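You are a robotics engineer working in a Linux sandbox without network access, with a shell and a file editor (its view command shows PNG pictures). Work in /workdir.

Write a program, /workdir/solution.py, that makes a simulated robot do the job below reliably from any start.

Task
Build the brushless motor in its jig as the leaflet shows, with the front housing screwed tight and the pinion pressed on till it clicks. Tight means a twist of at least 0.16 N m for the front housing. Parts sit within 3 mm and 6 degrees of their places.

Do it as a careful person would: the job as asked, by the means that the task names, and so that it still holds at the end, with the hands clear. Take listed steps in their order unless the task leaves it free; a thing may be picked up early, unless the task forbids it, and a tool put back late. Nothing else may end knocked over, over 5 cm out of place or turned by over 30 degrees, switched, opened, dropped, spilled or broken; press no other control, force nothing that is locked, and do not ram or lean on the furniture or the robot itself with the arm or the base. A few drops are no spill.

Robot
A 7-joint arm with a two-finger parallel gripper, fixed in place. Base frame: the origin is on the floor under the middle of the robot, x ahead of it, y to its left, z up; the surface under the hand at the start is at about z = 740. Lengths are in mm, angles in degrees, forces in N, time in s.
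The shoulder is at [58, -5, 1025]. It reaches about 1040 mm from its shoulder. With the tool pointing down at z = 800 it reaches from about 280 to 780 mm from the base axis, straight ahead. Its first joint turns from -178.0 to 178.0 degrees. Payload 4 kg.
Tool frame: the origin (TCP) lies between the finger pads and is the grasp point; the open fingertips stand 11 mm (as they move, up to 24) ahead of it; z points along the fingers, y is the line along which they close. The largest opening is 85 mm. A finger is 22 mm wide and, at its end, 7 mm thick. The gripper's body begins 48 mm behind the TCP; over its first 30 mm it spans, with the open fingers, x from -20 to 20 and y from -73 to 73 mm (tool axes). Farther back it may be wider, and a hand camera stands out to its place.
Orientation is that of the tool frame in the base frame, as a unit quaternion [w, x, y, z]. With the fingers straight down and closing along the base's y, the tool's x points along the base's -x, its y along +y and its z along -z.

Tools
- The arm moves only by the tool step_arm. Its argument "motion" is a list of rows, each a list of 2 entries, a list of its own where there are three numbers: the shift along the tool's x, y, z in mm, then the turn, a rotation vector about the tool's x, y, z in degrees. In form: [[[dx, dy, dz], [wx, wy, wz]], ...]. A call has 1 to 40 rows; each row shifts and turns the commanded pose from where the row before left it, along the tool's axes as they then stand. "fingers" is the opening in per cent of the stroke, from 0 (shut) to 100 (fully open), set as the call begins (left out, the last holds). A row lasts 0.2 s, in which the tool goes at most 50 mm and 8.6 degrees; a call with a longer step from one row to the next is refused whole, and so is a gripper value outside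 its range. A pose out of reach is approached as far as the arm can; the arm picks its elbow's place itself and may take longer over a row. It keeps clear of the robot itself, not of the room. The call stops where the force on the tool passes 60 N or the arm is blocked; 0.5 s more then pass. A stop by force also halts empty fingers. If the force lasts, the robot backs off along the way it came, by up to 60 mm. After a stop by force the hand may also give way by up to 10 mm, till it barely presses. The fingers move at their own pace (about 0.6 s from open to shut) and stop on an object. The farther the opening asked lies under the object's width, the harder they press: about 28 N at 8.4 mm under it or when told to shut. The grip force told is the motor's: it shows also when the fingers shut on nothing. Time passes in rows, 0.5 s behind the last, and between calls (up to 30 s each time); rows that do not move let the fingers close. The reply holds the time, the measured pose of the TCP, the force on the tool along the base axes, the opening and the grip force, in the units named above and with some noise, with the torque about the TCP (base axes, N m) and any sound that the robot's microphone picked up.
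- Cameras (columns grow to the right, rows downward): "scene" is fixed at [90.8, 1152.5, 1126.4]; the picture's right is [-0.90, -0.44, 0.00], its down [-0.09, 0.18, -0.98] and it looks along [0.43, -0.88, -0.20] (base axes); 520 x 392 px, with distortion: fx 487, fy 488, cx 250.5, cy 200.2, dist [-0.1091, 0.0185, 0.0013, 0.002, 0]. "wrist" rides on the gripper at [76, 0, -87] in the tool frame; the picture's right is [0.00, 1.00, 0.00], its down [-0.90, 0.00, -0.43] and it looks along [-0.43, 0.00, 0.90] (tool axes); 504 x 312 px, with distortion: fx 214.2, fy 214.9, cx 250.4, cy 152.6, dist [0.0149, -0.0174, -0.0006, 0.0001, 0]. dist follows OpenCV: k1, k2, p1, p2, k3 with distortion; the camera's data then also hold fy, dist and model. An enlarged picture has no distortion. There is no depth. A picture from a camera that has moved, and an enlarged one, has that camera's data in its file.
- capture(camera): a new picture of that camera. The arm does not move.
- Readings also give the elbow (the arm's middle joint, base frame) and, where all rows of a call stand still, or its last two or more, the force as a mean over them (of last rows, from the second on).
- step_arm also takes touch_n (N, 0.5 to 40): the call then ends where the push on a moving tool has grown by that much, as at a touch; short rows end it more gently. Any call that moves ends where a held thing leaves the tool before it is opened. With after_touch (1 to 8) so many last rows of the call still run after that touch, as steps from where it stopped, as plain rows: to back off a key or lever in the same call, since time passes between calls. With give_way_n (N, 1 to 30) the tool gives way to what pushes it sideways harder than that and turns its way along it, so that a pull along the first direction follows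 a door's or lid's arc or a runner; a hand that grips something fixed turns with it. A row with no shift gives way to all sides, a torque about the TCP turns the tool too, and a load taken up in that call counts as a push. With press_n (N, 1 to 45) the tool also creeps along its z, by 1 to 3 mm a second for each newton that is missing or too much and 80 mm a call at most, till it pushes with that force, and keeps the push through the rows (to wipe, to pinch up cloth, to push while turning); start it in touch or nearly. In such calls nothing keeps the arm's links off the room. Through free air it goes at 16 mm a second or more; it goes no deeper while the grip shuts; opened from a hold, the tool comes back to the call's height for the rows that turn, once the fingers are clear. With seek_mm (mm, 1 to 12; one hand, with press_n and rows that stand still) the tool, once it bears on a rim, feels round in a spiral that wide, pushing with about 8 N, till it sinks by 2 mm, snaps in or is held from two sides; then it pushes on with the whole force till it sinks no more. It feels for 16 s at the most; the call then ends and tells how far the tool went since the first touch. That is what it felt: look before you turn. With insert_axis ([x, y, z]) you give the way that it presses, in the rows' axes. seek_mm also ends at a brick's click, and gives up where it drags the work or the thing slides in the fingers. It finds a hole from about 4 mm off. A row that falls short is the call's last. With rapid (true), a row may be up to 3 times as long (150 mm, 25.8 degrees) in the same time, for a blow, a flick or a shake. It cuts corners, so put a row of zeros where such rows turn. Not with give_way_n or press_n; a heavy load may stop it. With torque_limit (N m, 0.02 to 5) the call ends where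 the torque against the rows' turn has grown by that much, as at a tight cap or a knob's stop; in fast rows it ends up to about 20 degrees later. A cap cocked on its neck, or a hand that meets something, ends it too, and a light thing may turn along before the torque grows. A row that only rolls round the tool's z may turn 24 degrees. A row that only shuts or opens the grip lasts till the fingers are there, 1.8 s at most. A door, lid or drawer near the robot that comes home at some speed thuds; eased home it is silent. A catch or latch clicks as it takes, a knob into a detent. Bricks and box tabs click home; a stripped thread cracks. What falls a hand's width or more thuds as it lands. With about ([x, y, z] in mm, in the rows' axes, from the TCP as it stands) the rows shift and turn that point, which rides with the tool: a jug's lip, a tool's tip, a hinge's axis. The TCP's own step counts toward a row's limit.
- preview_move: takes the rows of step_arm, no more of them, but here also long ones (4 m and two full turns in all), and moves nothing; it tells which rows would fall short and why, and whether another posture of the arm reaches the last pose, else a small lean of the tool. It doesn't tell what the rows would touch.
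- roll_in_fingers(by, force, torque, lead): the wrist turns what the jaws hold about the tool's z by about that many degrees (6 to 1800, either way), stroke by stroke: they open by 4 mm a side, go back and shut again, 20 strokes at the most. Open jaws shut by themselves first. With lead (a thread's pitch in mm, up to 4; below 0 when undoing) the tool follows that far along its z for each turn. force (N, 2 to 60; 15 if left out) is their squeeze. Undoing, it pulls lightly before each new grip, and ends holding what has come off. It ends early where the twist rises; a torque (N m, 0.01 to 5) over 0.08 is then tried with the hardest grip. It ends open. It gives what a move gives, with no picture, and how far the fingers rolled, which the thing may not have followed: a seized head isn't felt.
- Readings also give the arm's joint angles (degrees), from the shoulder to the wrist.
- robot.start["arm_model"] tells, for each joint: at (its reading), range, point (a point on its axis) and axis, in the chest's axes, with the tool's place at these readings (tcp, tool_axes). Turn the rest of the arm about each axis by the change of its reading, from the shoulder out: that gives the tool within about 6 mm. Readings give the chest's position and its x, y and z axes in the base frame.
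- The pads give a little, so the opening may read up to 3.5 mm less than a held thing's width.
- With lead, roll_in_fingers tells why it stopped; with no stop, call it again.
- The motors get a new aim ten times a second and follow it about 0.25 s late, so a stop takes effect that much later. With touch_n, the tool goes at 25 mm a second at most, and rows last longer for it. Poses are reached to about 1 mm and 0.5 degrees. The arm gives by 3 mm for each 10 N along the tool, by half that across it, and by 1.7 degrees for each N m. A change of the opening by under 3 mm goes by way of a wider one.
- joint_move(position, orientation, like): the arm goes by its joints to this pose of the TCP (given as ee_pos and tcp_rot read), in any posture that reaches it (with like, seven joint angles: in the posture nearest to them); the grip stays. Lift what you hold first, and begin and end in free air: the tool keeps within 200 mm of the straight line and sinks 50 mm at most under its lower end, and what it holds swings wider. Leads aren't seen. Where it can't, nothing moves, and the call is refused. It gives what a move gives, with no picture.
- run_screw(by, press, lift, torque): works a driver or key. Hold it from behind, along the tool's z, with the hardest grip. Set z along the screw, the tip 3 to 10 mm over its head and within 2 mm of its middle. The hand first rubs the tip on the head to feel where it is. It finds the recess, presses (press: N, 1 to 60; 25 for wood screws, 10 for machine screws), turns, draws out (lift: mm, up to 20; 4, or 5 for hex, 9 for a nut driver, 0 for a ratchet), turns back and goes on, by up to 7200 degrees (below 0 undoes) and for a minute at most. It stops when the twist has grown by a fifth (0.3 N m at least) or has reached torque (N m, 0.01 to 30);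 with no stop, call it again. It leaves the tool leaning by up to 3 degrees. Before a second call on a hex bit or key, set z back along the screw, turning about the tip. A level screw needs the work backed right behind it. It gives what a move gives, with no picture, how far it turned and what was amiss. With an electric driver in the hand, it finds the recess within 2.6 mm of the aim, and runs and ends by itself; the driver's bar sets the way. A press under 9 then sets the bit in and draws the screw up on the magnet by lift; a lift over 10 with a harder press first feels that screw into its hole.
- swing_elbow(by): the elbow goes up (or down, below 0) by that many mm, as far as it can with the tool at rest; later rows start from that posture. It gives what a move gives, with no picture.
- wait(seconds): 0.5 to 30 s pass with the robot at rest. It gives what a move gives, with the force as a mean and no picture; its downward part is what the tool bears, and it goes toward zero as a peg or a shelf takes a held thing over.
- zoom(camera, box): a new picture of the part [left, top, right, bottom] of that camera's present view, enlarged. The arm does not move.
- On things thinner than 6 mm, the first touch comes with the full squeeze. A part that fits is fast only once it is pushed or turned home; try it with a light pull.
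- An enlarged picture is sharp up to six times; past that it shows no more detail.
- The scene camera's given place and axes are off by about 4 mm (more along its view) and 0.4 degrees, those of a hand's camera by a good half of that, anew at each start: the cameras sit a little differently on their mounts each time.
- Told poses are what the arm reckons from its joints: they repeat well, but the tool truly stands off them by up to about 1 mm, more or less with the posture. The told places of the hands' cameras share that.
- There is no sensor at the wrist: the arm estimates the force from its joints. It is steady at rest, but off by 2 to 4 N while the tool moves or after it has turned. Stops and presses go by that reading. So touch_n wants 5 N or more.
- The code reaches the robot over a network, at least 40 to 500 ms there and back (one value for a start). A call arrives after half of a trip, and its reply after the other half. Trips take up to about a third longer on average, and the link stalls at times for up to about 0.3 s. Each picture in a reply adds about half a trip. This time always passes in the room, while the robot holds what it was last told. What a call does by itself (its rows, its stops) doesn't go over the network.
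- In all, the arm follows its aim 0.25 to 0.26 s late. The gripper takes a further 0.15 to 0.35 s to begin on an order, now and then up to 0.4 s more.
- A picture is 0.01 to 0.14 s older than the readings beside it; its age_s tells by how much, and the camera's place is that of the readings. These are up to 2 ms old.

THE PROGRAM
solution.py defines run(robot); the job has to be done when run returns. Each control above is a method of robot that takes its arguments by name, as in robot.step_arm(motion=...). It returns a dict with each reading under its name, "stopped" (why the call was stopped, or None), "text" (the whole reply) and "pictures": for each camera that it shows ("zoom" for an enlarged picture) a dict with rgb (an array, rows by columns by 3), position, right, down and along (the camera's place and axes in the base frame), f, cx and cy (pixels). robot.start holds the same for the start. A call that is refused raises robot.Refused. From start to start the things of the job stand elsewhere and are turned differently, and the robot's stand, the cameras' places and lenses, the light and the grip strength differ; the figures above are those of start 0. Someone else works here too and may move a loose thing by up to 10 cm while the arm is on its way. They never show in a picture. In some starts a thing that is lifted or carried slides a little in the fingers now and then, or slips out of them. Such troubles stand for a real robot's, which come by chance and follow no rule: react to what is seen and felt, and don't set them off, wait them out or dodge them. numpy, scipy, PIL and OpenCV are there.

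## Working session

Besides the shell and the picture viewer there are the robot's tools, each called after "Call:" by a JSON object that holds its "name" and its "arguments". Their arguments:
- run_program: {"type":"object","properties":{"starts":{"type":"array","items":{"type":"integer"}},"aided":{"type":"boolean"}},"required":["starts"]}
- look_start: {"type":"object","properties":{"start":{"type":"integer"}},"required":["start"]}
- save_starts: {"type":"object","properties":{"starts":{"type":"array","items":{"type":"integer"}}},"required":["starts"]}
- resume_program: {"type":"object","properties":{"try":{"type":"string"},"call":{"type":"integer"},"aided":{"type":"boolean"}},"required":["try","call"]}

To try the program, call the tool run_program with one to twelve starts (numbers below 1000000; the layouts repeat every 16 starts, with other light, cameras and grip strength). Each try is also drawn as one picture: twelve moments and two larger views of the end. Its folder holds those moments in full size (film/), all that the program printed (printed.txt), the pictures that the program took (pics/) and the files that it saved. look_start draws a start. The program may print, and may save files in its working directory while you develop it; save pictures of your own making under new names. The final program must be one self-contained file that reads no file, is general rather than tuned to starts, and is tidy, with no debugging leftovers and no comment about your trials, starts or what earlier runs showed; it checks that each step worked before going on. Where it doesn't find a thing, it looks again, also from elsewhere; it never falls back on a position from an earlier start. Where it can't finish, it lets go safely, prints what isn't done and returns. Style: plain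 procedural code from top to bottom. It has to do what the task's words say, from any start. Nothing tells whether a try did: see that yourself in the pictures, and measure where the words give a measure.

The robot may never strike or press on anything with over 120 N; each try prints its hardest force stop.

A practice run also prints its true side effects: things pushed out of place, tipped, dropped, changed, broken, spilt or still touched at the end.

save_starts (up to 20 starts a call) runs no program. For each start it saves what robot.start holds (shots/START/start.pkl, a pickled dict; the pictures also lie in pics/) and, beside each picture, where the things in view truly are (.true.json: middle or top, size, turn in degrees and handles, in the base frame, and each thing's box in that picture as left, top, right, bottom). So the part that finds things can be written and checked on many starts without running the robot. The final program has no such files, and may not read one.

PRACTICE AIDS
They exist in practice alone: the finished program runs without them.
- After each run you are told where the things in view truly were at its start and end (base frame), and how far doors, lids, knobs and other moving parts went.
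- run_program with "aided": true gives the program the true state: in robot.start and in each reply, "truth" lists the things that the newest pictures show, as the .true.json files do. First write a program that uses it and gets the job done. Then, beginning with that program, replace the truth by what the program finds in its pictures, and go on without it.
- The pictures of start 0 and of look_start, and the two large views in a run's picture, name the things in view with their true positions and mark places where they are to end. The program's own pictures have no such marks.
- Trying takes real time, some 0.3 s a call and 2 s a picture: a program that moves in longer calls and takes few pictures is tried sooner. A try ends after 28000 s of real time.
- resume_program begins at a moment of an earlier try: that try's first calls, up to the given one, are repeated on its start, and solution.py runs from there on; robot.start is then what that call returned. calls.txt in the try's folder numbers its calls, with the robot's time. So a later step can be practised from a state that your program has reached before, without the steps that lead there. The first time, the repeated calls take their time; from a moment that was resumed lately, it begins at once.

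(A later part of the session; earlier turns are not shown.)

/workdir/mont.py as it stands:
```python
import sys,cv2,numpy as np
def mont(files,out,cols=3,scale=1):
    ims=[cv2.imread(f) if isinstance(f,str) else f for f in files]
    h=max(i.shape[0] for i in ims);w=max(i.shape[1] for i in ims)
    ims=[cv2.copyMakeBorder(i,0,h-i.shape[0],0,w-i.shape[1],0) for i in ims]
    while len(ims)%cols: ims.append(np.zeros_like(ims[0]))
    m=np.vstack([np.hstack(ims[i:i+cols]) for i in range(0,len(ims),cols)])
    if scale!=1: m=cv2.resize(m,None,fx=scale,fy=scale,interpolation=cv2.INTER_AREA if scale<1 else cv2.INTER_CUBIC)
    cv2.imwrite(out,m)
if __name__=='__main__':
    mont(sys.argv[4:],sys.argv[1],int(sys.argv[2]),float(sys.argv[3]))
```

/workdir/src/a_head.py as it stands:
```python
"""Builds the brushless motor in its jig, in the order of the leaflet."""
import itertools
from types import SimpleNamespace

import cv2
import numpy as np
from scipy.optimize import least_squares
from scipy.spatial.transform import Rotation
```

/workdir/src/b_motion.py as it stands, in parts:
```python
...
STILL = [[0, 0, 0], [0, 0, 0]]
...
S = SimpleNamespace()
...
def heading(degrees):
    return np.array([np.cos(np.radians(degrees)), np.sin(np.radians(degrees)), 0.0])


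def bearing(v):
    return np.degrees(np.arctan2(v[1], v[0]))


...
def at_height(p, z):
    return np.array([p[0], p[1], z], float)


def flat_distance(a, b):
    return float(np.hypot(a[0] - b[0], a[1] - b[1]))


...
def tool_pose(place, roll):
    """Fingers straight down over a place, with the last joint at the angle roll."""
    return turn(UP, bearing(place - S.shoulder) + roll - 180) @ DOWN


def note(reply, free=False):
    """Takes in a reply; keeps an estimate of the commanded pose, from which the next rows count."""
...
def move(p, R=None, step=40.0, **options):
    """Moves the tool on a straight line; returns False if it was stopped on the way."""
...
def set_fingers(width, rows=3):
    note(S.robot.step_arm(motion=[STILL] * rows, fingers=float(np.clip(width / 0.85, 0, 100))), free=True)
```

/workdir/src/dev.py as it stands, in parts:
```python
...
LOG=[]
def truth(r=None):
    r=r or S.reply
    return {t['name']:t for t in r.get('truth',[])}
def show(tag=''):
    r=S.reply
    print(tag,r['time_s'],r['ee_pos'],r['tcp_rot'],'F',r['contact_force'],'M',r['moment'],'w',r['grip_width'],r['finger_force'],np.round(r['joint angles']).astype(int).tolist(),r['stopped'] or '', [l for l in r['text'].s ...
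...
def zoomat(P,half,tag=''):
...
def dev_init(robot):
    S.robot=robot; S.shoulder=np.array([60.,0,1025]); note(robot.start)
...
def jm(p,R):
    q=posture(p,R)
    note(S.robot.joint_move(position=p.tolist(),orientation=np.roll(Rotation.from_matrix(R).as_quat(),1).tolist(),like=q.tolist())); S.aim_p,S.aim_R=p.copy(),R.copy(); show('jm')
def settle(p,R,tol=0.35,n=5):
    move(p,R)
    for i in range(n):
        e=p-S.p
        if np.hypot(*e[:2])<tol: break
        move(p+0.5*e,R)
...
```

Call:
{"name": "resume_program", "arguments": {"try": "009_start1", "call": 139, "aided": true}}

```text
start 1: the program ran to its end; ended at 381 s after 85 calls; force stops 0; side effects: none; picture: runs/010_start1/film.png
truly, at the start (base frame, mm): sensor disc middle [580.0, 360.0, 756.0], turned 16.0 degrees; stator middle [453.0, 334.0, 762.0], turned -130.0 degrees; rotor middle [499.0, 197.0, 777.0], turned -117.0 degrees; cooling fan middle [523.0, -55.0, 761.0], turned -90.0 degrees; heat sink middle [665.0, 396.0, 761.0], turned 78.0 degrees; front housing middle [606.0, 6.0, 776.0], turned -4.0 degrees; brass pinion middle [608.0, -63.0, 756.0], turned -90.0 degrees; rotor board middle [573.0, -15.0, 751.0], turned -90.0 degrees; motor jig middle [595.0, 170.0, 765.0], turned -90.0 degrees; motor leaflet middle [847.0, 153.0, 873.0], turned -95.0 degrees
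truly, at the end (base frame, mm): rotor middle [595.0, 171.0, 821.0], turned -118.0 degrees; heat sink middle [595.0, 171.0, 790.0], turned 62.0 degrees; front housing middle [595.0, 171.0, 812.0], turned 9.0 degrees; brass pinion middle [595.0, 171.0, 852.0], turned -88.0 degrees; motor jig middle [595.0, 171.0, 765.0], turned -90.0 degrees; rotor board middle [573.0, -15.0, 751.0], turned -90.0 degrees; motor leaflet middle [847.0, 153.0, 873.0], turned -95.0 degrees; stator board middle [595.0, 380.0, 744.0], turned -90.0 degrees
, 75, 2, 64, -91]  []
   truth brass pinion ([595.0, 171.0, 869.0], 0, [861.0, 877.0], -98.0)
down 358.6 [595.4, 170.9, 873.7] [-0.001, 0.809, -0.588, 0.002] F [1.1, -0.9, 2.0] M [0.04, 0.22, 0.08] w 20.0 28.8 [16, 43, -2, 76, 2, 61, -91] stopped in row 12: the force on the tool changed by as much as was asked; the commanded pose now lies on the row's line, as far along as the tool got ['heard: snap', "stopped in row 12: the force on the tool changed by as much as was asked; the commanded pose now lies on the row's line, as far along as the tool got"]
bottom [595.0942076  170.50441056 844.2       ]
   truth brass pinion ([595.0, 171.0, 852.0], 0, [844.0, 860.0], -98.0)
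press 8 362.1 [595.5, 171.0, 873.7] [-0.002, 0.809, -0.588, 0.002] F [-1.4, -0.7, 7.5] M [-0.03, 0.13, 0.05] w 20.0 29.3 [16, 43, -2, 76, 2, 61, -91]  ['mean force: [-0.94, -0.92, 7.0]']
   truth brass pinion ([596.0, 171.0, 852.0], 0, [844.0, 860.0], -98.0)
press 12 364.5 [595.5, 171.0, 873.6] [-0.002, 0.809, -0.588, 0.003] F [-2.6, -1.0, 12.3] M [-0.14, 0.23, 0.06] w 20.0 28.3 [16, 43, -2, 76, 2, 61, -91]  ['mean force: [-2.63, -1.16, 11.42]']
   truth brass pinion ([596.0, 171.0, 852.0], 0, [844.0, 860.0], -98.0)
press 16 366.8 [595.4, 170.6, 869.2] [-0.002, 0.809, -0.588, 0.003] F [-2.5, -0.2, 11.3] M [-0.33, 0.27, 0.11] w 19.7 28.7 [16, 43, -2, 76, 2, 60, -91]  ['mean force: [-3.19, -0.95, 12.94]']
   truth brass pinion ([596.0, 171.0, 852.0], 0, [844.0, 860.0], -94.0)
press 20 369.2 [595.5, 170.9, 864.5] [-0.001, 0.809, -0.588, 0.002] F [-3.5, -3.7, 20.2] M [0.12, 0.56, 0.13] w 19.1 28.4 [16, 43, -2, 77, 2, 60, -91]  ['mean force: [-3.2, -2.84, 17.24]']
   truth brass pinion ([596.0, 171.0, 852.0], 0, [844.0, 860.0], -88.0)
press 25 371.5 [595.6, 170.9, 864.5] [-0.001, 0.809, -0.588, 0.002] F [-4.9, -3.1, 23.7] M [-0.16, 0.65, 0.1] w 19.1 29.1 [16, 44, -2, 76, 2, 60, -91]  ['mean force: [-4.8, -3.46, 23.91]']
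   truth brass pinion ([596.0, 171.0, 852.0], 0, [844.0, 860.0], -88.0)
press 30 373.9 [595.6, 170.9, 864.5] [-0.001, 0.809, -0.588, 0.001] F [-6.4, -3.0, 28.6] M [-0.24, 0.74, 0.13] w 19.1 29.3 [16, 44, -2, 76, 2, 60, -91]  ['mean force: [-6.56, -3.06, 29.15]']
   truth brass pinion ([596.0, 171.0, 852.0], 0, [844.0, 860.0], -88.0)
open 377.2 [596.7, 170.7, 864.2] [0.0, 0.809, -0.588, 0.001] F [0.3, 0.0, -1.2] M [-0.02, -0.04, 0.0] w 34.5 0.1 [16, 44, -2, 76, 2, 60, -91]  ['mean force: [0.32, -0.92, -0.84]']
   truth brass pinion ([595.0, 171.0, 852.0], 0, [844.0, 860.0], -88.0)
```

```bash
cd /workdir; cut -c1-260 runs/010_start1/printed.txt | sed -E 's/\[[-0-9., ]*\] F/F/' | head -22;  python3 mont.py pics/a.png 6 0.6 $(ls runs/010_start1/pics/*zoom.png | tail -20); ls -la --time-style=full-iso runs/010_start1/pics/*zoom.png | awk '{print $7,$9}' | sed -n '1p;10p;20p;30p;44p;45p;50p;60p;$p'
```

```text
dict_keys(['sensor disc', 'stator', 'rotor', 'cooling fan', 'heat sink', 'front housing', 'brass pinion', 'motor jig', 'rotor board', 'motor leaflet', 'stator board'])
jm 276.2 [657.0, 391.0, 870.5] F [0.7, -0.7, 0.4] M [0.05, 0.09, -0.12] w 62.1 0.0 [33, 63, -1, 34, 1, 78, 0]  []
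at 280.5 [663.5, 395.4, 781.0] F [1.7, 0.2, -0.3] M [-0.05, 0.43, 0.15] w 73.9 0.1 [33, 69, -1, 37, 1, 69, 0]  []
grip 284.4 [663.9, 395.4, 781.6] F [0.8, -1.9, 0.4] M [0.26, 0.21, 0.08] w 58.0 28.3 [33, 69, -1, 37, 1, 69, 0]  ['mean force: [0.8, -1.44, 0.39]']
   truth heat sink ([665.0, 397.0, 761.0], 0, [748.0, 774.0], 78.0)
above 293.6 [594.1, 169.6, 895.2] F [1.3, -1.6, -0.9] M [0.19, 0.31, 0.0] w 58.0 29.0 [19, 38, 2, 81, -2, 56, 1]  []
   truth heat sink ([595.0, 171.0, 875.0], 0, [862.0, 888.0], 62.0)
down 305.5 [593.6, 170.2, 810.1] F [-0.6, -0.3, -1.4] M [0.01, -0.16, 0.1] w 58.0 28.3 [19, 44, 2, 86, -2, 44, 1] stopped in row 7: the force on the tool changed by as much as was asked; the commanded pose now lies on the row's li
bottom [594.82065957 170.4828254  776.5       ]
   truth heat sink ([595.0, 171.0, 790.0], 0, [777.0, 803.0], 62.0)
press 309.4 [594.3, 170.2, 809.6] F [-6.9, -0.5, 14.9] M [-0.26, -0.23, 0.04] w 58.0 28.6 [19, 45, 2, 87, -2, 44, 1]  ['mean force: [-6.52, -0.9, 13.68]']
   truth heat sink ([595.0, 171.0, 790.0], 0, [777.0, 803.0], 62.0)
open 311.7 [594.3, 170.2, 809.8] F [-1.3, 1.8, 0.1] M [-0.28, -0.25, -0.07] w 73.9 0.2 [19, 44, 2, 87, -2, 44, 1]  ['mean force: [-1.26, 1.6, 0.54]']
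   truth heat sink ([595.0, 171.0, 790.0], 0, [777.0, 803.0], 62.0)
jm 321.1 [608.4, -63.4, 869.0] F [-3.1, 2.9, -1.6] M [-0.27, -0.27, -0.12] w 73.9 0.1 [-6, 42, 2, 79, -2, 59, -88]  []
at 326.9 [608.0, -62.7, 778.7] F [-2.7, 2.1, -1.6] M [-0.01, -0.24, -0.03] w 33.9 0.1 [-5, 49, 2, 83, -2, 48, -88]  []
jm 330.9 [577.0, 20.4, 869.4] F [-1.5, 1.0, -2.2] M [0.12, -0.27, -0.23] w 33.9 0.0 [2, 38, 0, 87, 0, 56, -90]  []
at 339.9 [577.4, 20.5, 778.6] F [-0.5, 2.9, -2.0] M [-0.29, -0.04, -0.09] w 33.9 0.1 [3, 46, 1, 90, -1, 44, -89]  []
grip 343.6 [577.4, 20.3, 777.5] F [0.5, 3.0, -3.1] M [-0.19, 0.12, -0.05] w 20.0 28.6 [3, 46, 1, 91, -1, 44, -89]  ['mean force: [0.26, 1.98, -2.41]']
   truth brass pinion ([577.0, 20.0, 756.0], 0, [748.0, 764.0], -114.0)
above 354.4 [594.9, 170.8, 890.4] F [-0.2, 1.6, -0.6] M [-0.07, -0.04, -0.13] w 20.0 28.7 [16, 42, -3, 75, 2, 64, -91]  []
   truth brass pinion ([595.0, 171.0, 869.0], 0, [861.0, 877.0], -98.0)
00:00:00.000000000 runs/010_start1/pics/171_zoom.png
00:00:00.000000000 runs/010_start1/pics/203_zoom.png
00:00:00.000000000 runs/010_start1/pics/249_zoom.png
00:00:00.000000000 runs/010_start1/pics/254_zoom.png
```

View /workdir/pics/a.png

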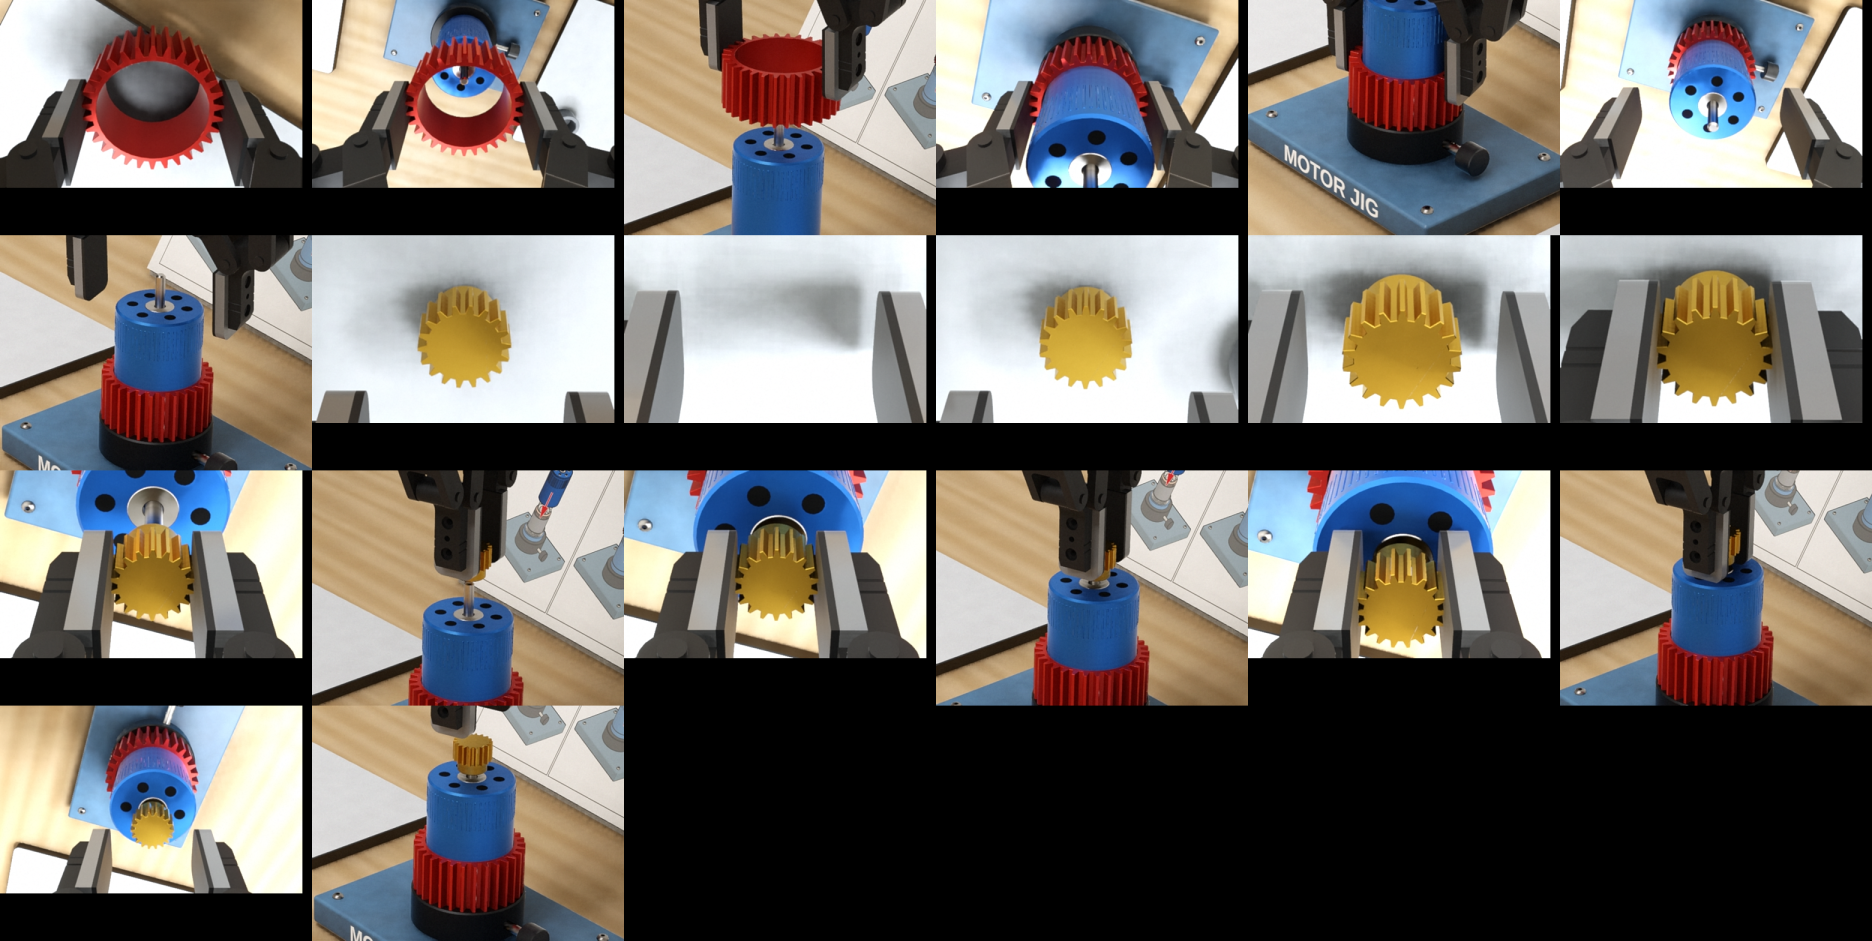

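```bash
cd /workdir; cat src/a_head.py src/b_motion.py src/dev.py > solution.py; cat >> solution.py <<'EOF'
def mz(tag,n=3):
    m=[S.reply['moment'][2]]
    for i in range(n):
        note(S.robot.step_arm(motion=[STILL]),True); m.append(S.reply['moment'][2])
        if 'heard' in S.reply['text']: show('HEARD')
    t=truth().get('front housing')
    print(tag,'Mz',m,round(np.mean(m[1:]),3),'yaw',round(bearing(S.R[:,0]),1),t['yaw'],t['foot_top_z'],S.reply['grip_width'],S.reply['stopped'])
def roll(d,n=1,**k):
    note(S.robot.step_arm(motion=[[[0,0,0],[0,0,d]]]*n,**k))
    if 'heard' in S.reply['text']: show('HEARD')
def run(robot):
    dev_init(robot); J=np.array([595.2,170.5,0])
    jm(at_height(J,900),tool_pose(J,0)); show()
    mz('free'); roll(4,3); mz('free+'); roll(4,3); mz('free+'); roll(-4,3); mz('free-'); roll(-4,3); mz('free-')
    settle(at_height(J,841),S.aim_R); set_fingers(0,5); mz('grip')
    for i in range(4): roll(-4); mz('undo',2)
    roll(-4,4); mz('undo')
    for i in range(22): roll(3); mz('do',2)
    show()
EOF
```

```text
(no output)
```

Call:
{"name": "resume_program", "arguments": {"try": "009_start1", "call": 139, "aided": true}}

```text
start 1: the program ran to its end; ended at 381 s after 107 calls; force stops 0; side effects: mot front is still touched; picture: runs/011_start1/film.png
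truly, at the start (base frame, mm): sensor disc middle [580.0, 360.0, 756.0], turned 16.0 degrees; stator middle [453.0, 334.0, 762.0], turned -130.0 degrees; rotor middle [499.0, 197.0, 777.0], turned -117.0 degrees; cooling fan middle [523.0, -55.0, 761.0], turned -90.0 degrees; heat sink middle [665.0, 396.0, 761.0], turned 78.0 degrees; front housing middle [606.0, 6.0, 776.0], turned -4.0 degrees; brass pinion middle [608.0, -63.0, 756.0], turned -90.0 degrees; rotor board middle [573.0, -15.0, 751.0], turned -90.0 degrees; motor jig middle [595.0, 170.0, 765.0], turned -90.0 degrees; motor leaflet middle [847.0, 153.0, 873.0], turned -95.0 degrees
truly, at the end (base frame, mm): rotor middle [595.0, 170.0, 821.0], turned -120.0 degrees; heat sink middle [665.0, 396.0, 761.0], turned 78.0 degrees; front housing middle [595.0, 170.0, 812.0], turned 9.0 degrees; brass pinion middle [608.0, -63.0, 756.0], turned -90.0 degrees; motor jig middle [595.0, 170.0, 765.0], turned -90.0 degrees; rotor board middle [573.0, -15.0, 751.0], turned -90.0 degrees; stator board middle [595.0, 380.0, 744.0], turned -90.0 degrees; motor leaflet middle [847.0, 153.0, 873.0], turned -95.0 degrees
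84.0, 840.0] 62.1 None
free+ Mz [-0.09, -0.09, -0.06, -0.06] -0.07 yaw 5.8 9.0 [784.0, 840.0] 62.1 None
free+ Mz [-0.07, -0.05, 0.01, -0.02] -0.02 yaw -6.1 9.0 [784.0, 840.0] 62.1 None
free- Mz [-0.32, -0.17, -0.22, -0.21] -0.2 yaw 6.0 9.0 [784.0, 840.0] 62.1 None
free- Mz [-0.07, -0.09, -0.08, -0.11] -0.093 yaw 17.5 9.0 [784.0, 840.0] 62.1 None
grip Mz [-0.02, 0.01, 0.06, 0.07] 0.047 yaw 17.6 9.0 [784.0, 840.0] 44.4 None
undo Mz [-0.18, -0.19, -0.16] -0.175 yaw 21.3 11.0 [784.0, 840.0] 44.4 None
undo Mz [-0.31, -0.26, -0.23] -0.245 yaw 25.3 15.0 [784.0, 840.0] 44.4 None
undo Mz [-0.23, -0.22, -0.22] -0.22 yaw 29.3 19.0 [784.0, 840.0] 44.4 None
undo Mz [-0.18, -0.14, -0.13] -0.135 yaw 33.2 23.0 [784.0, 840.0] 44.4 None
undo Mz [-0.07, -0.03, -0.01, 0.0] -0.013 yaw 49.8 40.0 [784.0, 840.0] 44.4 None
do Mz [0.04, 0.01, 0.03] 0.02 yaw 46.9 37.0 [784.0, 840.0] 44.4 None
do Mz [0.04, 0.01, -0.02] -0.005 yaw 43.9 34.0 [784.0, 840.0] 44.4 None
do Mz [0.11, 0.12, 0.12] 0.12 yaw 41.0 31.0 [784.0, 840.0] 44.4 None
do Mz [0.09, 0.06, 0.03] 0.045 yaw 37.7 27.0 [784.0, 840.0] 44.4 None
do Mz [0.04, 0.01, 0.04] 0.025 yaw 34.9 25.0 [784.0, 840.0] 44.4 None
do Mz [0.28, 0.27, 0.26] 0.265 yaw 32.2 22.0 [784.0, 840.0] 44.4 None
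do Mz [0.16, 0.12, 0.11] 0.115 yaw 29.0 19.0 [784.0, 840.0] 44.4 None
do Mz [0.12, 0.14, 0.13] 0.135 yaw 26.1 16.0 [784.0, 840.0] 44.4 None
do Mz [0.09, 0.07, 0.09] 0.08 yaw 23.2 13.0 [784.0, 840.0] 44.4 None
do Mz [0.17, 0.16, 0.18] 0.17 yaw 20.3 10.0 [784.0, 840.0] 44.4 None
do Mz [0.45, 0.47, 0.51] 0.49 yaw 17.5 9.0 [784.0, 840.0] 44.4 None
do Mz [0.3, 0.28, 0.33] 0.305 yaw 14.4 9.0 [784.0, 840.0] 44.7 None
do Mz [0.29, 0.25, 0.23] 0.24 yaw 11.4 9.0 [784.0, 840.0] 44.7 None
do Mz [0.29, 0.31, 0.31] 0.31 yaw 8.3 9.0 [784.0, 840.0] 44.7 None
do Mz [0.21, 0.21, 0.21] 0.21 yaw 5.0 9.0 [784.0, 840.0] 44.7 None
do Mz [0.22, 0.19, 0.17] 0.18 yaw 1.8 9.0 [784.0, 840.0] 44.4 None
do Mz [0.16, 0.11, 0.12] 0.115 yaw -1.0 9.0 [784.0, 840.0] 44.4 None
do Mz [0.31, 0.35, 0.33] 0.34 yaw -3.4 9.0 [784.0, 840.0] 44.4 None
do Mz [0.32, 0.34, 0.3] 0.32 yaw -6.7 9.0 [784.0, 840.0] 44.7 None
do Mz [0.25, 0.22, 0.19] 0.205 yaw -9.8 9.0 [784.0, 840.0] 44.7 None
do Mz [0.21, 0.19, 0.19] 0.19 yaw -12.7 9.0 [784.0, 840.0] 44.7 None
do Mz [0.2, 0.16, 0.15] 0.155 yaw -15.9 9.0 [784.0, 840.0] 44.7 None
 380.9 [594.9, 170.1, 840.9] [0.0, 0.99, -0.138, 0.002] F [1.6, -1.3, -1.4] M [0.31, 0.14, 0.15] w 44.7 29.4 [22, 45, 7, 78, -6, 57, -29]  ['mean force: [1.59, -1.45, -1.51]']
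```

```bash
cd /workdir; cat runs/011_start1/printed.txt | head -12 | cut -c1-200
```

```text
jm 275.7 [595.1, 170.5, 900.0] [0.001, 0.988, 0.151, 0.002] F [-0.4, -1.0, 1.8] M [0.19, 0.01, -0.02] w 62.1 0.0 [17, 41, -1, 74, 1, 65, -1]  []
 275.7 [595.1, 170.5, 900.0] [0.001, 0.988, 0.151, 0.002] F [-0.4, -1.0, 1.8] M [0.19, 0.01, -0.02] w 62.1 0.0 [17, 41, -1, 74, 1, 65, -1]  []
free Mz [-0.02, -0.03, -0.06, -0.08] -0.057 yaw 17.4 9.0 [784.0, 840.0] 62.1 None
free+ Mz [-0.09, -0.09, -0.06, -0.06] -0.07 yaw 5.8 9.0 [784.0, 840.0] 62.1 None
free+ Mz [-0.07, -0.05, 0.01, -0.02] -0.02 yaw -6.1 9.0 [784.0, 840.0] 62.1 None
free- Mz [-0.32, -0.17, -0.22, -0.21] -0.2 yaw 6.0 9.0 [784.0, 840.0] 62.1 None
free- Mz [-0.07, -0.09, -0.08, -0.11] -0.093 yaw 17.5 9.0 [784.0, 840.0] 62.1 None
grip Mz [-0.02, 0.01, 0.06, 0.07] 0.047 yaw 17.6 9.0 [784.0, 840.0] 44.4 None
undo Mz [-0.18, -0.19, -0.16] -0.175 yaw 21.3 11.0 [784.0, 840.0] 44.4 None
undo Mz [-0.31, -0.26, -0.23] -0.245 yaw 25.3 15.0 [784.0, 840.0] 44.4 None
undo Mz [-0.23, -0.22, -0.22] -0.22 yaw 29.3 19.0 [784.0, 840.0] 44.4 None
undo Mz [-0.18, -0.14, -0.13] -0.135 yaw 33.2 23.0 [784.0, 840.0] 44.4 None
```

```bash
cd /workdir; cat src/a_head.py src/b_motion.py src/dev.py > solution.py; cat >> solution.py <<'EOF'
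def run(robot):
    dev_init(robot); T=truth()
    def shot(tag,box):
        r=robot.zoom(camera='wrist',box=box); T.update(truth(r))
        LOG.append(dict(tag=tag,pic=r['pictures']['zoom'],p=S.p,R=S.R,width=S.width,truth=r.get('truth')))
    def station(a):
        p=at_height(S.shoulder+570*heading(a),1040); jm(p,tool_pose(p,-90)); shot('survey',[84,0,420,208])
    a0=bearing(S.p-S.shoulder)
    station(a0)
    if 'motor jig' not in T: station(a0/3)
    aj=bearing(T['motor jig']['centre']-S.shoulder)
    for d in np.arange(-56,57,16): station(aj+d)
    pickle.dump(T,open('truth.pkl','wb'))
    names=['motor jig','sensor disc','stator','rotor','cooling fan','front housing','heat sink','brass pinion']
    for n in sorted(names,key=lambda n:-bearing(T[n]['centre']-S.shoulder)):
        c=np.array(T[n]['centre']); out=heading(bearing(c-S.shoulder)); r=flat_distance(c,S.shoulder)
        for k,(back,half) in enumerate(((0,max(T[n]['size'][2]/2,T[n]['size'][0]/2 if n!='motor jig' else 30)+20),(100,max(T[n]['size'][2]/2,T[n]['size'][0]/2 if n!='motor jig' else 30)+8))):
            p=at_height(S.shoulder+out*(min(r,690)-back),900); R=tool_pose(p,-90); p=p-10*R[:,0]
            if k==0: move(at_height(S.p,930)); jm(at_height(p,930),R)
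            move(p,R); zoomat(c,half,n)
EOF
```

```text
(no output)
```

Call:
{"name": "run_program", "arguments": {"starts": [100,101,102,103,104,105,106,107,108,109,110,111], "aided": true}}

```text
start 100: the program ran to its end; ended at 103 s after 66 calls; force stops 0; side effects: none; picture: runs/012_start100/film.png
truly, at the start (base frame, mm): sensor disc middle [700.0, 244.0, 748.0], turned 40.0 degrees; stator middle [686.0, 464.0, 770.0], turned -103.0 degrees; rotor middle [453.0, 360.0, 777.0], turned 95.0 degrees; cooling fan middle [547.0, -53.0, 761.0], turned -87.0 degrees; heat sink middle [347.0, 376.0, 753.0], turned 59.0 degrees; front housing middle [637.0, 43.0, 776.0], turned -106.0 degrees; brass pinion middle [632.0, -56.0, 756.0], turned -87.0 degrees; motor jig middle [595.0, 220.0, 765.0], turned -90.0 degrees; stator board middle [612.0, 437.0, 744.0], turned -88.0 degrees; rotor board middle [594.0, -10.0, 751.0], turned -87.0 degrees; motor leaflet middle [858.0, 237.0, 873.0], turned -89.0 degrees
truly, at the end (base frame, mm): sensor disc middle [700.0, 244.0, 748.0], turned 40.0 degrees; stator middle [686.0, 464.0, 770.0], turned -103.0 degrees; rotor middle [453.0, 360.0, 777.0], turned 95.0 degrees; cooling fan middle [547.0, -53.0, 761.0], turned -87.0 degrees; heat sink middle [347.0, 376.0, 753.0], turned 59.0 degrees; front housing middle [637.0, 43.0, 776.0], turned -106.0 degrees; brass pinion middle [632.0, -56.0, 756.0], turned -87.0 degrees; rotor board middle [594.0, -10.0, 751.0], turned -87.0 degrees; motor jig middle [595.0, 220.0, 765.0], turned -90.0 degrees
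jm 12.5 [545.7, 298.5, 1040.2] [0.001, 0.874, -0.486, 0.0] F [-1.9, -3.7, 0.8] M [0.47, -0.33, -0.1] w 85.3 0.0 [32, 38, 1, 54, -1, 88, -89]  []
jm 17.1 [534.3, -315.8, 1040.1] [0.001, -0.473, 0.881, 0.0] F [-0.3, -3.6, 1.6] M [0.4, -0.1, -0.13] w 85.3 0.1 [-33, 37, 2, 54, -2, 88, -89]  []
jm 19.7 [603.3, -172.5, 1040.1] [-0.001, -0.591, 0.807, -0.002] F [-0.6, -4.4, 2.9] M [0.6, -0.13, 0.02] w 85.3 0.0 [-18, 37, -1, 54, 1, 88, -90]  []
jm 22.3 [629.7, -15.7, 1039.9] [0.001, -0.696, 0.718, 0.001] F [-0.6, -4.0, 1.6] M [0.73, -0.25, -0.12] w 85.3 0.1 [-2, 37, -1, 54, 0, 88, -90]  []
jm 25.0 [612.2, 142.1, 1040.3] [0.001, 0.789, -0.615, -0.001] F [-2.1, -5.2, 0.5] M [0.81, -0.36, -0.14] w 85.3 0.0 [15, 38, 1, 54, 0, 89, -90]  []
jm 28.2 [551.8, 288.0, 1040.1] [-0.001, 0.867, -0.498, 0.001] F [-2.0, -3.0, 2.2] M [0.45, -0.1, -0.11] w 85.3 0.1 [30, 37, 0, 54, 0, 88, -90]  []
jm 30.7 [453.5, 411.6, 1040.0] [0.0, 0.928, -0.372, 0.0] F [-1.2, -5.0, 1.5] M [0.81, -0.24, 0.01] w 85.3 0.1 [46, 37, 0, 54, 0, 88, -90]  []
jm 33.1 [324.2, 504.8, 1040.2] [-0.001, 0.97, -0.242, 0.001] F [-3.7, -3.7, 1.6] M [0.47, -0.56, -0.16] w 85.3 0.2 [62, 37, 0, 54, 0, 88, -90]  []
jm 36.4 [175.1, 558.0, 1040.1] [0.0, 0.995, -0.103, -0.001] F [-2.4, -5.6, -0.2] M [0.9, -0.18, 0.01] w 85.3 0.1 [78, 37, -1, 54, 1, 88, -90]  []
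jm 40.8 [338.4, 381.5, 930.3] [-0.001, 0.948, -0.318, -0.001] F [-2.7, -4.3, 1.7] M [0.56, -0.42, -0.04] w 85.3 0.1 [54, 28, 0, 92, 0, 60, -90]  []
jm 48.6 [446.2, 367.5, 930.2] [0.001, 0.916, -0.402, 0.0] F [-3.5, -3.7, 2.0] M [0.52, -0.5, -0.01] w 85.3 0.0 [44, 36, 0, 78, 0, 66, -91]  []
jm 58.4 [608.4, 418.5, 930.5] [0.0, 0.893, -0.451, -0.002] F [-2.5, -3.8, 3.0] M [0.59, -0.47, -0.14] w 85.3 0.0 [38, 64, 2, 21, -2, 96, -90]  []
jm 65.5 [591.5, 229.3, 929.9] [-0.001, 0.831, -0.556, -0.001] F [-3.3, -5.2, 1.9] M [0.79, -0.37, -0.16] w 85.3 0.2 [24, 42, 1, 67, -1, 72, -90]  []
jm 74.8 [696.6, 253.4, 929.8] [0.002, 0.825, -0.566, -0.001] F [-1.6, -4.0, 2.2] M [0.51, -0.34, -0.2] w 85.3 0.0 [22, 62, 2, 24, -2, 94, -90]  []
jm 83.6 [636.4, 53.6, 930.1] [0.001, 0.733, -0.681, 0.001] F [-2.1, -2.0, 2.6] M [0.36, -0.24, 0.02] w 85.3 0.0 [6, 42, 2, 67, -2, 72, -90]  []
jm 92.5 [632.8, -46.4, 929.8] [-0.002, -0.671, 0.741, 0.001] F [-1.1, -2.4, 1.5] M [0.28, -0.13, 0.02] w 85.3 0.1 [-3, 41, 3, 68, -2, 71, -90]  []
jm 99.2 [548.1, -42.8, 929.2] [-0.002, -0.668, 0.744, 0.001] F [-2.0, -3.3, 0.7] M [0.43, -0.29, -0.08] w 85.3 0.0 [-4, 30, 2, 88, -1, 62, -90]  []

start 101: the program ran to its end; ended at 99 s after 66 calls; force stops 0; side effects: none; picture: runs/012_start101/film.png
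truly, at the start (base frame, mm): sensor disc middle [704.0, 176.0, 756.0], turned 4.0 degrees; stator middle [622.0, 169.0, 770.0], turned 49.0 degrees; rotor middle [666.0, -398.0, 777.0], turned 32.0 degrees; cooling fan middle [545.0, -330.0, 761.0], turned -90.0 degrees; heat sink middle [716.0, -13.0, 753.0], turned 174.0 degrees; front housing middle [637.0, -255.0, 776.0], turned -90.0 degrees; brass pinion middle [639.0, -319.0, 756.0], turned -151.0 degrees; stator board middle [627.0, 129.0, 744.0], turned -87.0 degrees; motor jig middle [595.0, -80.0, 765.0], turned -90.0 degrees; motor leaflet middle [863.0, -84.0, 873.0], turned -90.0 degrees
truly, at the end (base frame, mm): sensor disc middle [704.0, 176.0, 756.0], turned 4.0 degrees; rotor middle [666.0, -398.0, 777.0], turned 32.0 degrees; cooling fan middle [545.0, -330.0, 761.0], turned -90.0 degrees; heat sink middle [716.0, -13.0, 753.0], turned 174.0 degrees; front housing middle [637.0, -255.0, 776.0], turned -90.0 degrees; brass pinion middle [639.0, -319.0, 756.0], turned -151.0 degrees; rotor board middle [595.0, -290.0, 751.0], turned -90.0 degrees; motor jig middle [595.0, -80.0, 765.0], turned -90.0 degrees; motor leaflet middle [863.0, -84.0, 873.0], turned -90.0 degrees
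jm 12.6 [607.5, 156.2, 1040.4] [0.001, 0.798, -0.603, -0.001] F [1.7, -1.6, -1.4] M [0.4, 0.71, 0.12] w 85.3 0.1 [17, 37, 2, 54, -2, 89, -89]  []
jm 17.9 [305.2, -515.0, 1039.3] [0.002, -0.221, 0.975, 0.0] F [0.5, -0.1, -1.2] M [0.02, 0.19, 0.02] w 85.3 0.0 [-66, 38, -2, 54, 1, 88, -90]  []
jm 20.4 [437.8, -427.1, 1040.4] [-0.003, -0.352, 0.936, -0.001] F [-0.6, -1.1, -0.9] M [0.21, 0.08, 0.05] w 85.3 0.1 [-48, 37, 2, 54, -1, 88, -90]  []
jm 22.6 [540.9, -305.9, 1040.0] [-0.001, -0.479, 0.878, -0.001] F [1.8, -1.3, -0.8] M [0.22, 0.45, 0.15] w 85.3 0.0 [-33, 38, -2, 54, 1, 88, -91]  []
jm 25.2 [606.8, -162.0, 1040.1] [0.001, -0.599, 0.801, 0.0] F [2.1, -1.4, -0.3] M [0.29, 0.46, 0.05] w 85.3 0.0 [-16, 38, 2, 54, -1, 88, -89]  []
jm 28.3 [629.6, -5.7, 1039.8] [-0.001, -0.703, 0.711, 0.001] F [1.0, -2.4, -1.1] M [0.6, 0.44, 0.14] w 85.3 0.0 [-1, 38, -2, 54, 1, 89, -90]  []
jm 30.9 [609.7, 151.8, 1040.5] [-0.001, 0.795, -0.607, 0.001] F [1.1, -1.9, -1.4] M [0.66, 0.48, 0.29] w 85.3 0.0 [16, 37, 1, 54, 0, 88, -90]  []
jm 33.2 [545.4, 297.3, 1040.1] [0.002, 0.872, -0.489, 0.001] F [3.7, -2.0, -2.3] M [0.66, 1.04, 0.1] w 85.3 0.0 [32, 38, 1, 54, 0, 89, -90]  []
jm 35.5 [445.1, 419.3, 1039.6] [0.002, 0.932, -0.363, 0.002] F [1.8, -3.3, -1.8] M [0.84, 0.73, 0.08] w 85.3 0.1 [48, 37, 0, 54, 0, 88, -90]  []
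jm 40.9 [619.4, 178.0, 930.5] [-0.001, 0.803, -0.596, 0.002] F [2.4, -2.5, -0.7] M [0.7, 0.79, 0.17] w 85.3 0.1 [17, 43, -1, 64, 1, 73, -91]  []
jm 49.4 [701.7, 185.8, 930.2] [0.001, 0.795, -0.606, 0.001] F [2.3, -1.9, -0.8] M [0.54, 0.69, 0.2] w 85.3 0.0 [16, 57, 0, 35, 0, 88, -91]  []
jm 56.9 [716.2, -2.9, 930.2] [0.001, -0.702, 0.713, -0.001] F [0.4, -2.5, -0.8] M [0.56, 0.54, 0.23] w 85.3 0.0 [0, 54, 1, 41, -1, 84, -90]  []
jm 63.3 [595.9, -70.5, 930.4] [0.002, -0.653, 0.758, 0.002] F [2.4, -0.6, -0.9] M [0.35, 0.73, 0.21] w 85.3 0.0 [-7, 37, 2, 76, -1, 67, -90]  []
jm 71.5 [640.7, -245.9, 929.7] [-0.001, -0.547, 0.837, 0.001] F [0.5, -0.6, -0.6] M [0.27, 0.41, 0.2] w 85.3 0.2 [-22, 50, 2, 50, -2, 80, -90]  []
jm 79.7 [643.8, -310.6, 929.8] [0.0, -0.509, 0.861, 0.0] F [1.1, -1.2, -1.2] M [0.23, 0.43, 0.1] w 85.3 0.1 [-28, 56, 2, 38, -2, 86, -90]  []
jm 87.9 [642.1, -370.6, 930.0] [0.001, -0.476, 0.88, -0.002] F [0.0, -1.0, -1.2] M [0.26, 0.34, 0.09] w 85.3 0.0 [-32, 63, 1, 22, -1, 94, -90]  []
jm 94.6 [551.0, -321.7, 929.7] [0.001, -0.469, 0.883, -0.001] F [-0.2, -0.8, -0.4] M [0.15, 0.19, 0.12] w 85.3 0.0 [-34, 43, 0, 64, 0, 72, -91]  []

start 102: the program ran to its end; ended at 66 s after 68 calls; force stops 0; side effects: none; picture: runs/012_start102/film.png
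truly, at the start (base frame, mm): sensor disc middle [695.0, 254.0, 753.0], turned 177.0 degrees; stator middle [512.0, 303.0, 770.0], turned 57.0 degrees; rotor middle [703.0, -20.0, 777.0], turned 101.0 degrees; cooling fan middle [533.0, -123.0, 761.0], turned -82.0 degrees; heat sink middle [444.0, 447.0, 753.0], turned 51.0 degrees; front housing middle [613.0, -36.0, 776.0], turned -82.0 degrees; brass pinion middle [615.0, -86.0, 756.0], turned 81.0 degrees; rotor board middle [577.0, -76.0, 751.0], turned -82.0 degrees
truly, at the end (base frame, mm): sensor disc middle [695.0, 254.0, 753.0], turned 177.0 degrees; stator middle [512.0, 303.0, 770.0], turned 57.0 degrees; rotor middle [703.0, -20.0, 777.0], turned 101.0 degrees; cooling fan middle [533.0, -123.0, 761.0], turned -82.0 degrees; heat sink middle [444.0, 447.0, 753.0], turned 51.0 degrees; front housing middle [613.0, -36.0, 776.0], turned -82.0 degrees; brass pinion middle [615.0, -86.0, 756.0], turned 81.0 degrees; rotor board middle [577.0, -76.0, 751.0], turned -82.0 degrees; motor jig middle [595.0, 120.0, 765.0], turned -90.0 degrees
1, 0.67, 0.3] w 85.0 0.1 [-32, 37, 2, 54, -1, 88, -89]  []
jm 5.2 [619.8, -108.1, 1040.3] [0.0, -0.637, 0.771, 0.001] F [4.3, 4.2, 2.7] M [-0.59, 0.93, 0.26] w 85.0 0.0 [-11, 38, 0, 54, 0, 89, -90]  []
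jm 7.7 [474.2, -391.6, 1039.6] [-0.002, -0.397, 0.918, 0.002] F [2.7, 3.1, 3.5] M [-0.43, 0.68, 0.2] w 85.0 0.1 [-43, 38, 1, 54, -1, 89, -89]  []
jm 9.6 [566.5, -261.3, 1040.4] [-0.001, -0.521, 0.854, -0.002] F [3.5, 3.8, 2.9] M [-0.47, 0.61, 0.49] w 85.0 0.1 [-27, 37, 1, 54, 0, 88, -90]  []
jm 11.4 [618.8, -111.6, 1040.0] [0.0, -0.633, 0.774, 0.0] F [4.5, 3.2, 3.2] M [-0.52, 0.76, 0.48] w 85.0 0.0 [-11, 37, 0, 54, 0, 88, -90]  []
jm 13.9 [628.5, 45.3, 1040.0] [-0.001, 0.734, -0.679, -0.002] F [4.6, 4.3, 4.2] M [-0.63, 1.02, 0.44] w 85.0 0.0 [4, 38, -1, 54, 0, 88, -90]  []
jm 15.6 [592.9, 200.8, 1039.7] [0.002, 0.822, -0.57, 0.001] F [5.7, 3.3, 4.1] M [-0.44, 1.15, 0.41] w 85.0 0.0 [20, 38, -2, 54, 1, 88, -91]  []
jm 17.4 [517.1, 340.0, 1040.5] [0.001, 0.894, -0.449, 0.0] F [6.5, 6.0, 4.6] M [-0.84, 1.27, 0.63] w 85.0 0.0 [36, 38, -2, 54, 1, 88, -90]  []
jm 19.1 [405.6, 452.9, 1040.5] [0.0, 0.947, -0.321, -0.001] F [6.0, 5.4, 4.6] M [-0.7, 1.35, 0.43] w 85.0 0.0 [52, 37, -1, 54, 0, 88, -90]  []
jm 20.9 [267.4, 530.4, 1040.6] [0.001, 0.983, -0.186, 0.0] F [6.0, 5.7, 4.6] M [-0.91, 1.4, 0.55] w 85.0 0.0 [68, 38, -2, 54, 1, 88, -90]  []
jm 25.4 [435.8, 453.3, 930.0] [0.0, 0.938, -0.347, -0.001] F [6.9, 5.5, 5.5] M [-0.83, 1.6, 0.5] w 85.0 0.0 [51, 43, 1, 64, -1, 73, -90]  []
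jm 31.0 [507.0, 311.1, 929.5] [0.001, 0.881, -0.473, -0.002] F [5.5, 5.2, 3.4] M [-0.73, 1.25, 0.55] w 85.0 0.0 [35, 37, 1, 75, -1, 68, -90]  []
jm 38.2 [691.8, 263.2, 929.8] [0.0, 0.829, -0.559, -0.002] F [5.6, 5.2, 5.2] M [-0.88, 1.32, 0.47] w 85.0 0.1 [23, 62, 3, 25, -2, 93, -90]  []
jm 43.0 [593.5, 130.2, 929.8] [0.0, 0.781, -0.625, -0.001] F [6.2, 4.5, 3.2] M [-0.67, 1.44, 0.49] w 85.0 0.0 [14, 38, 1, 74, -1, 68, -90]  []
jm 49.5 [703.1, -10.3, 929.6] [-0.001, -0.698, 0.716, 0.001] F [3.9, 5.9, 3.7] M [-0.71, 0.96, 0.47] w 85.0 0.0 [-1, 52, 0, 46, 0, 82, -91]  []
jm 53.9 [613.7, -26.0, 930.3] [-0.001, -0.685, 0.729, 0.001] F [3.5, 4.4, 3.3] M [-0.67, 1.02, 0.41] w 85.0 0.1 [-2, 38, 1, 73, 0, 69, -90]  []
jm 59.3 [616.9, -76.0, 930.6] [-0.001, -0.651, 0.759, 0.0] F [3.1, 3.9, 3.9] M [-0.63, 0.75, 0.32] w 85.0 0.0 [-7, 39, 2, 71, -1, 70, -90]  []
jm 63.7 [535.5, -113.4, 929.2] [-0.001, -0.613, 0.79, 0.0] F [2.6, 3.4, 2.2] M [-0.6, 0.67, 0.35] w 85.0 0.1 [-13, 30, 1, 88, -1, 62, -90]  []

start 103: the program ran to its end; ended at 75 s after 68 calls; force stops 0; side effects: none; picture: runs/012_start103/film.png
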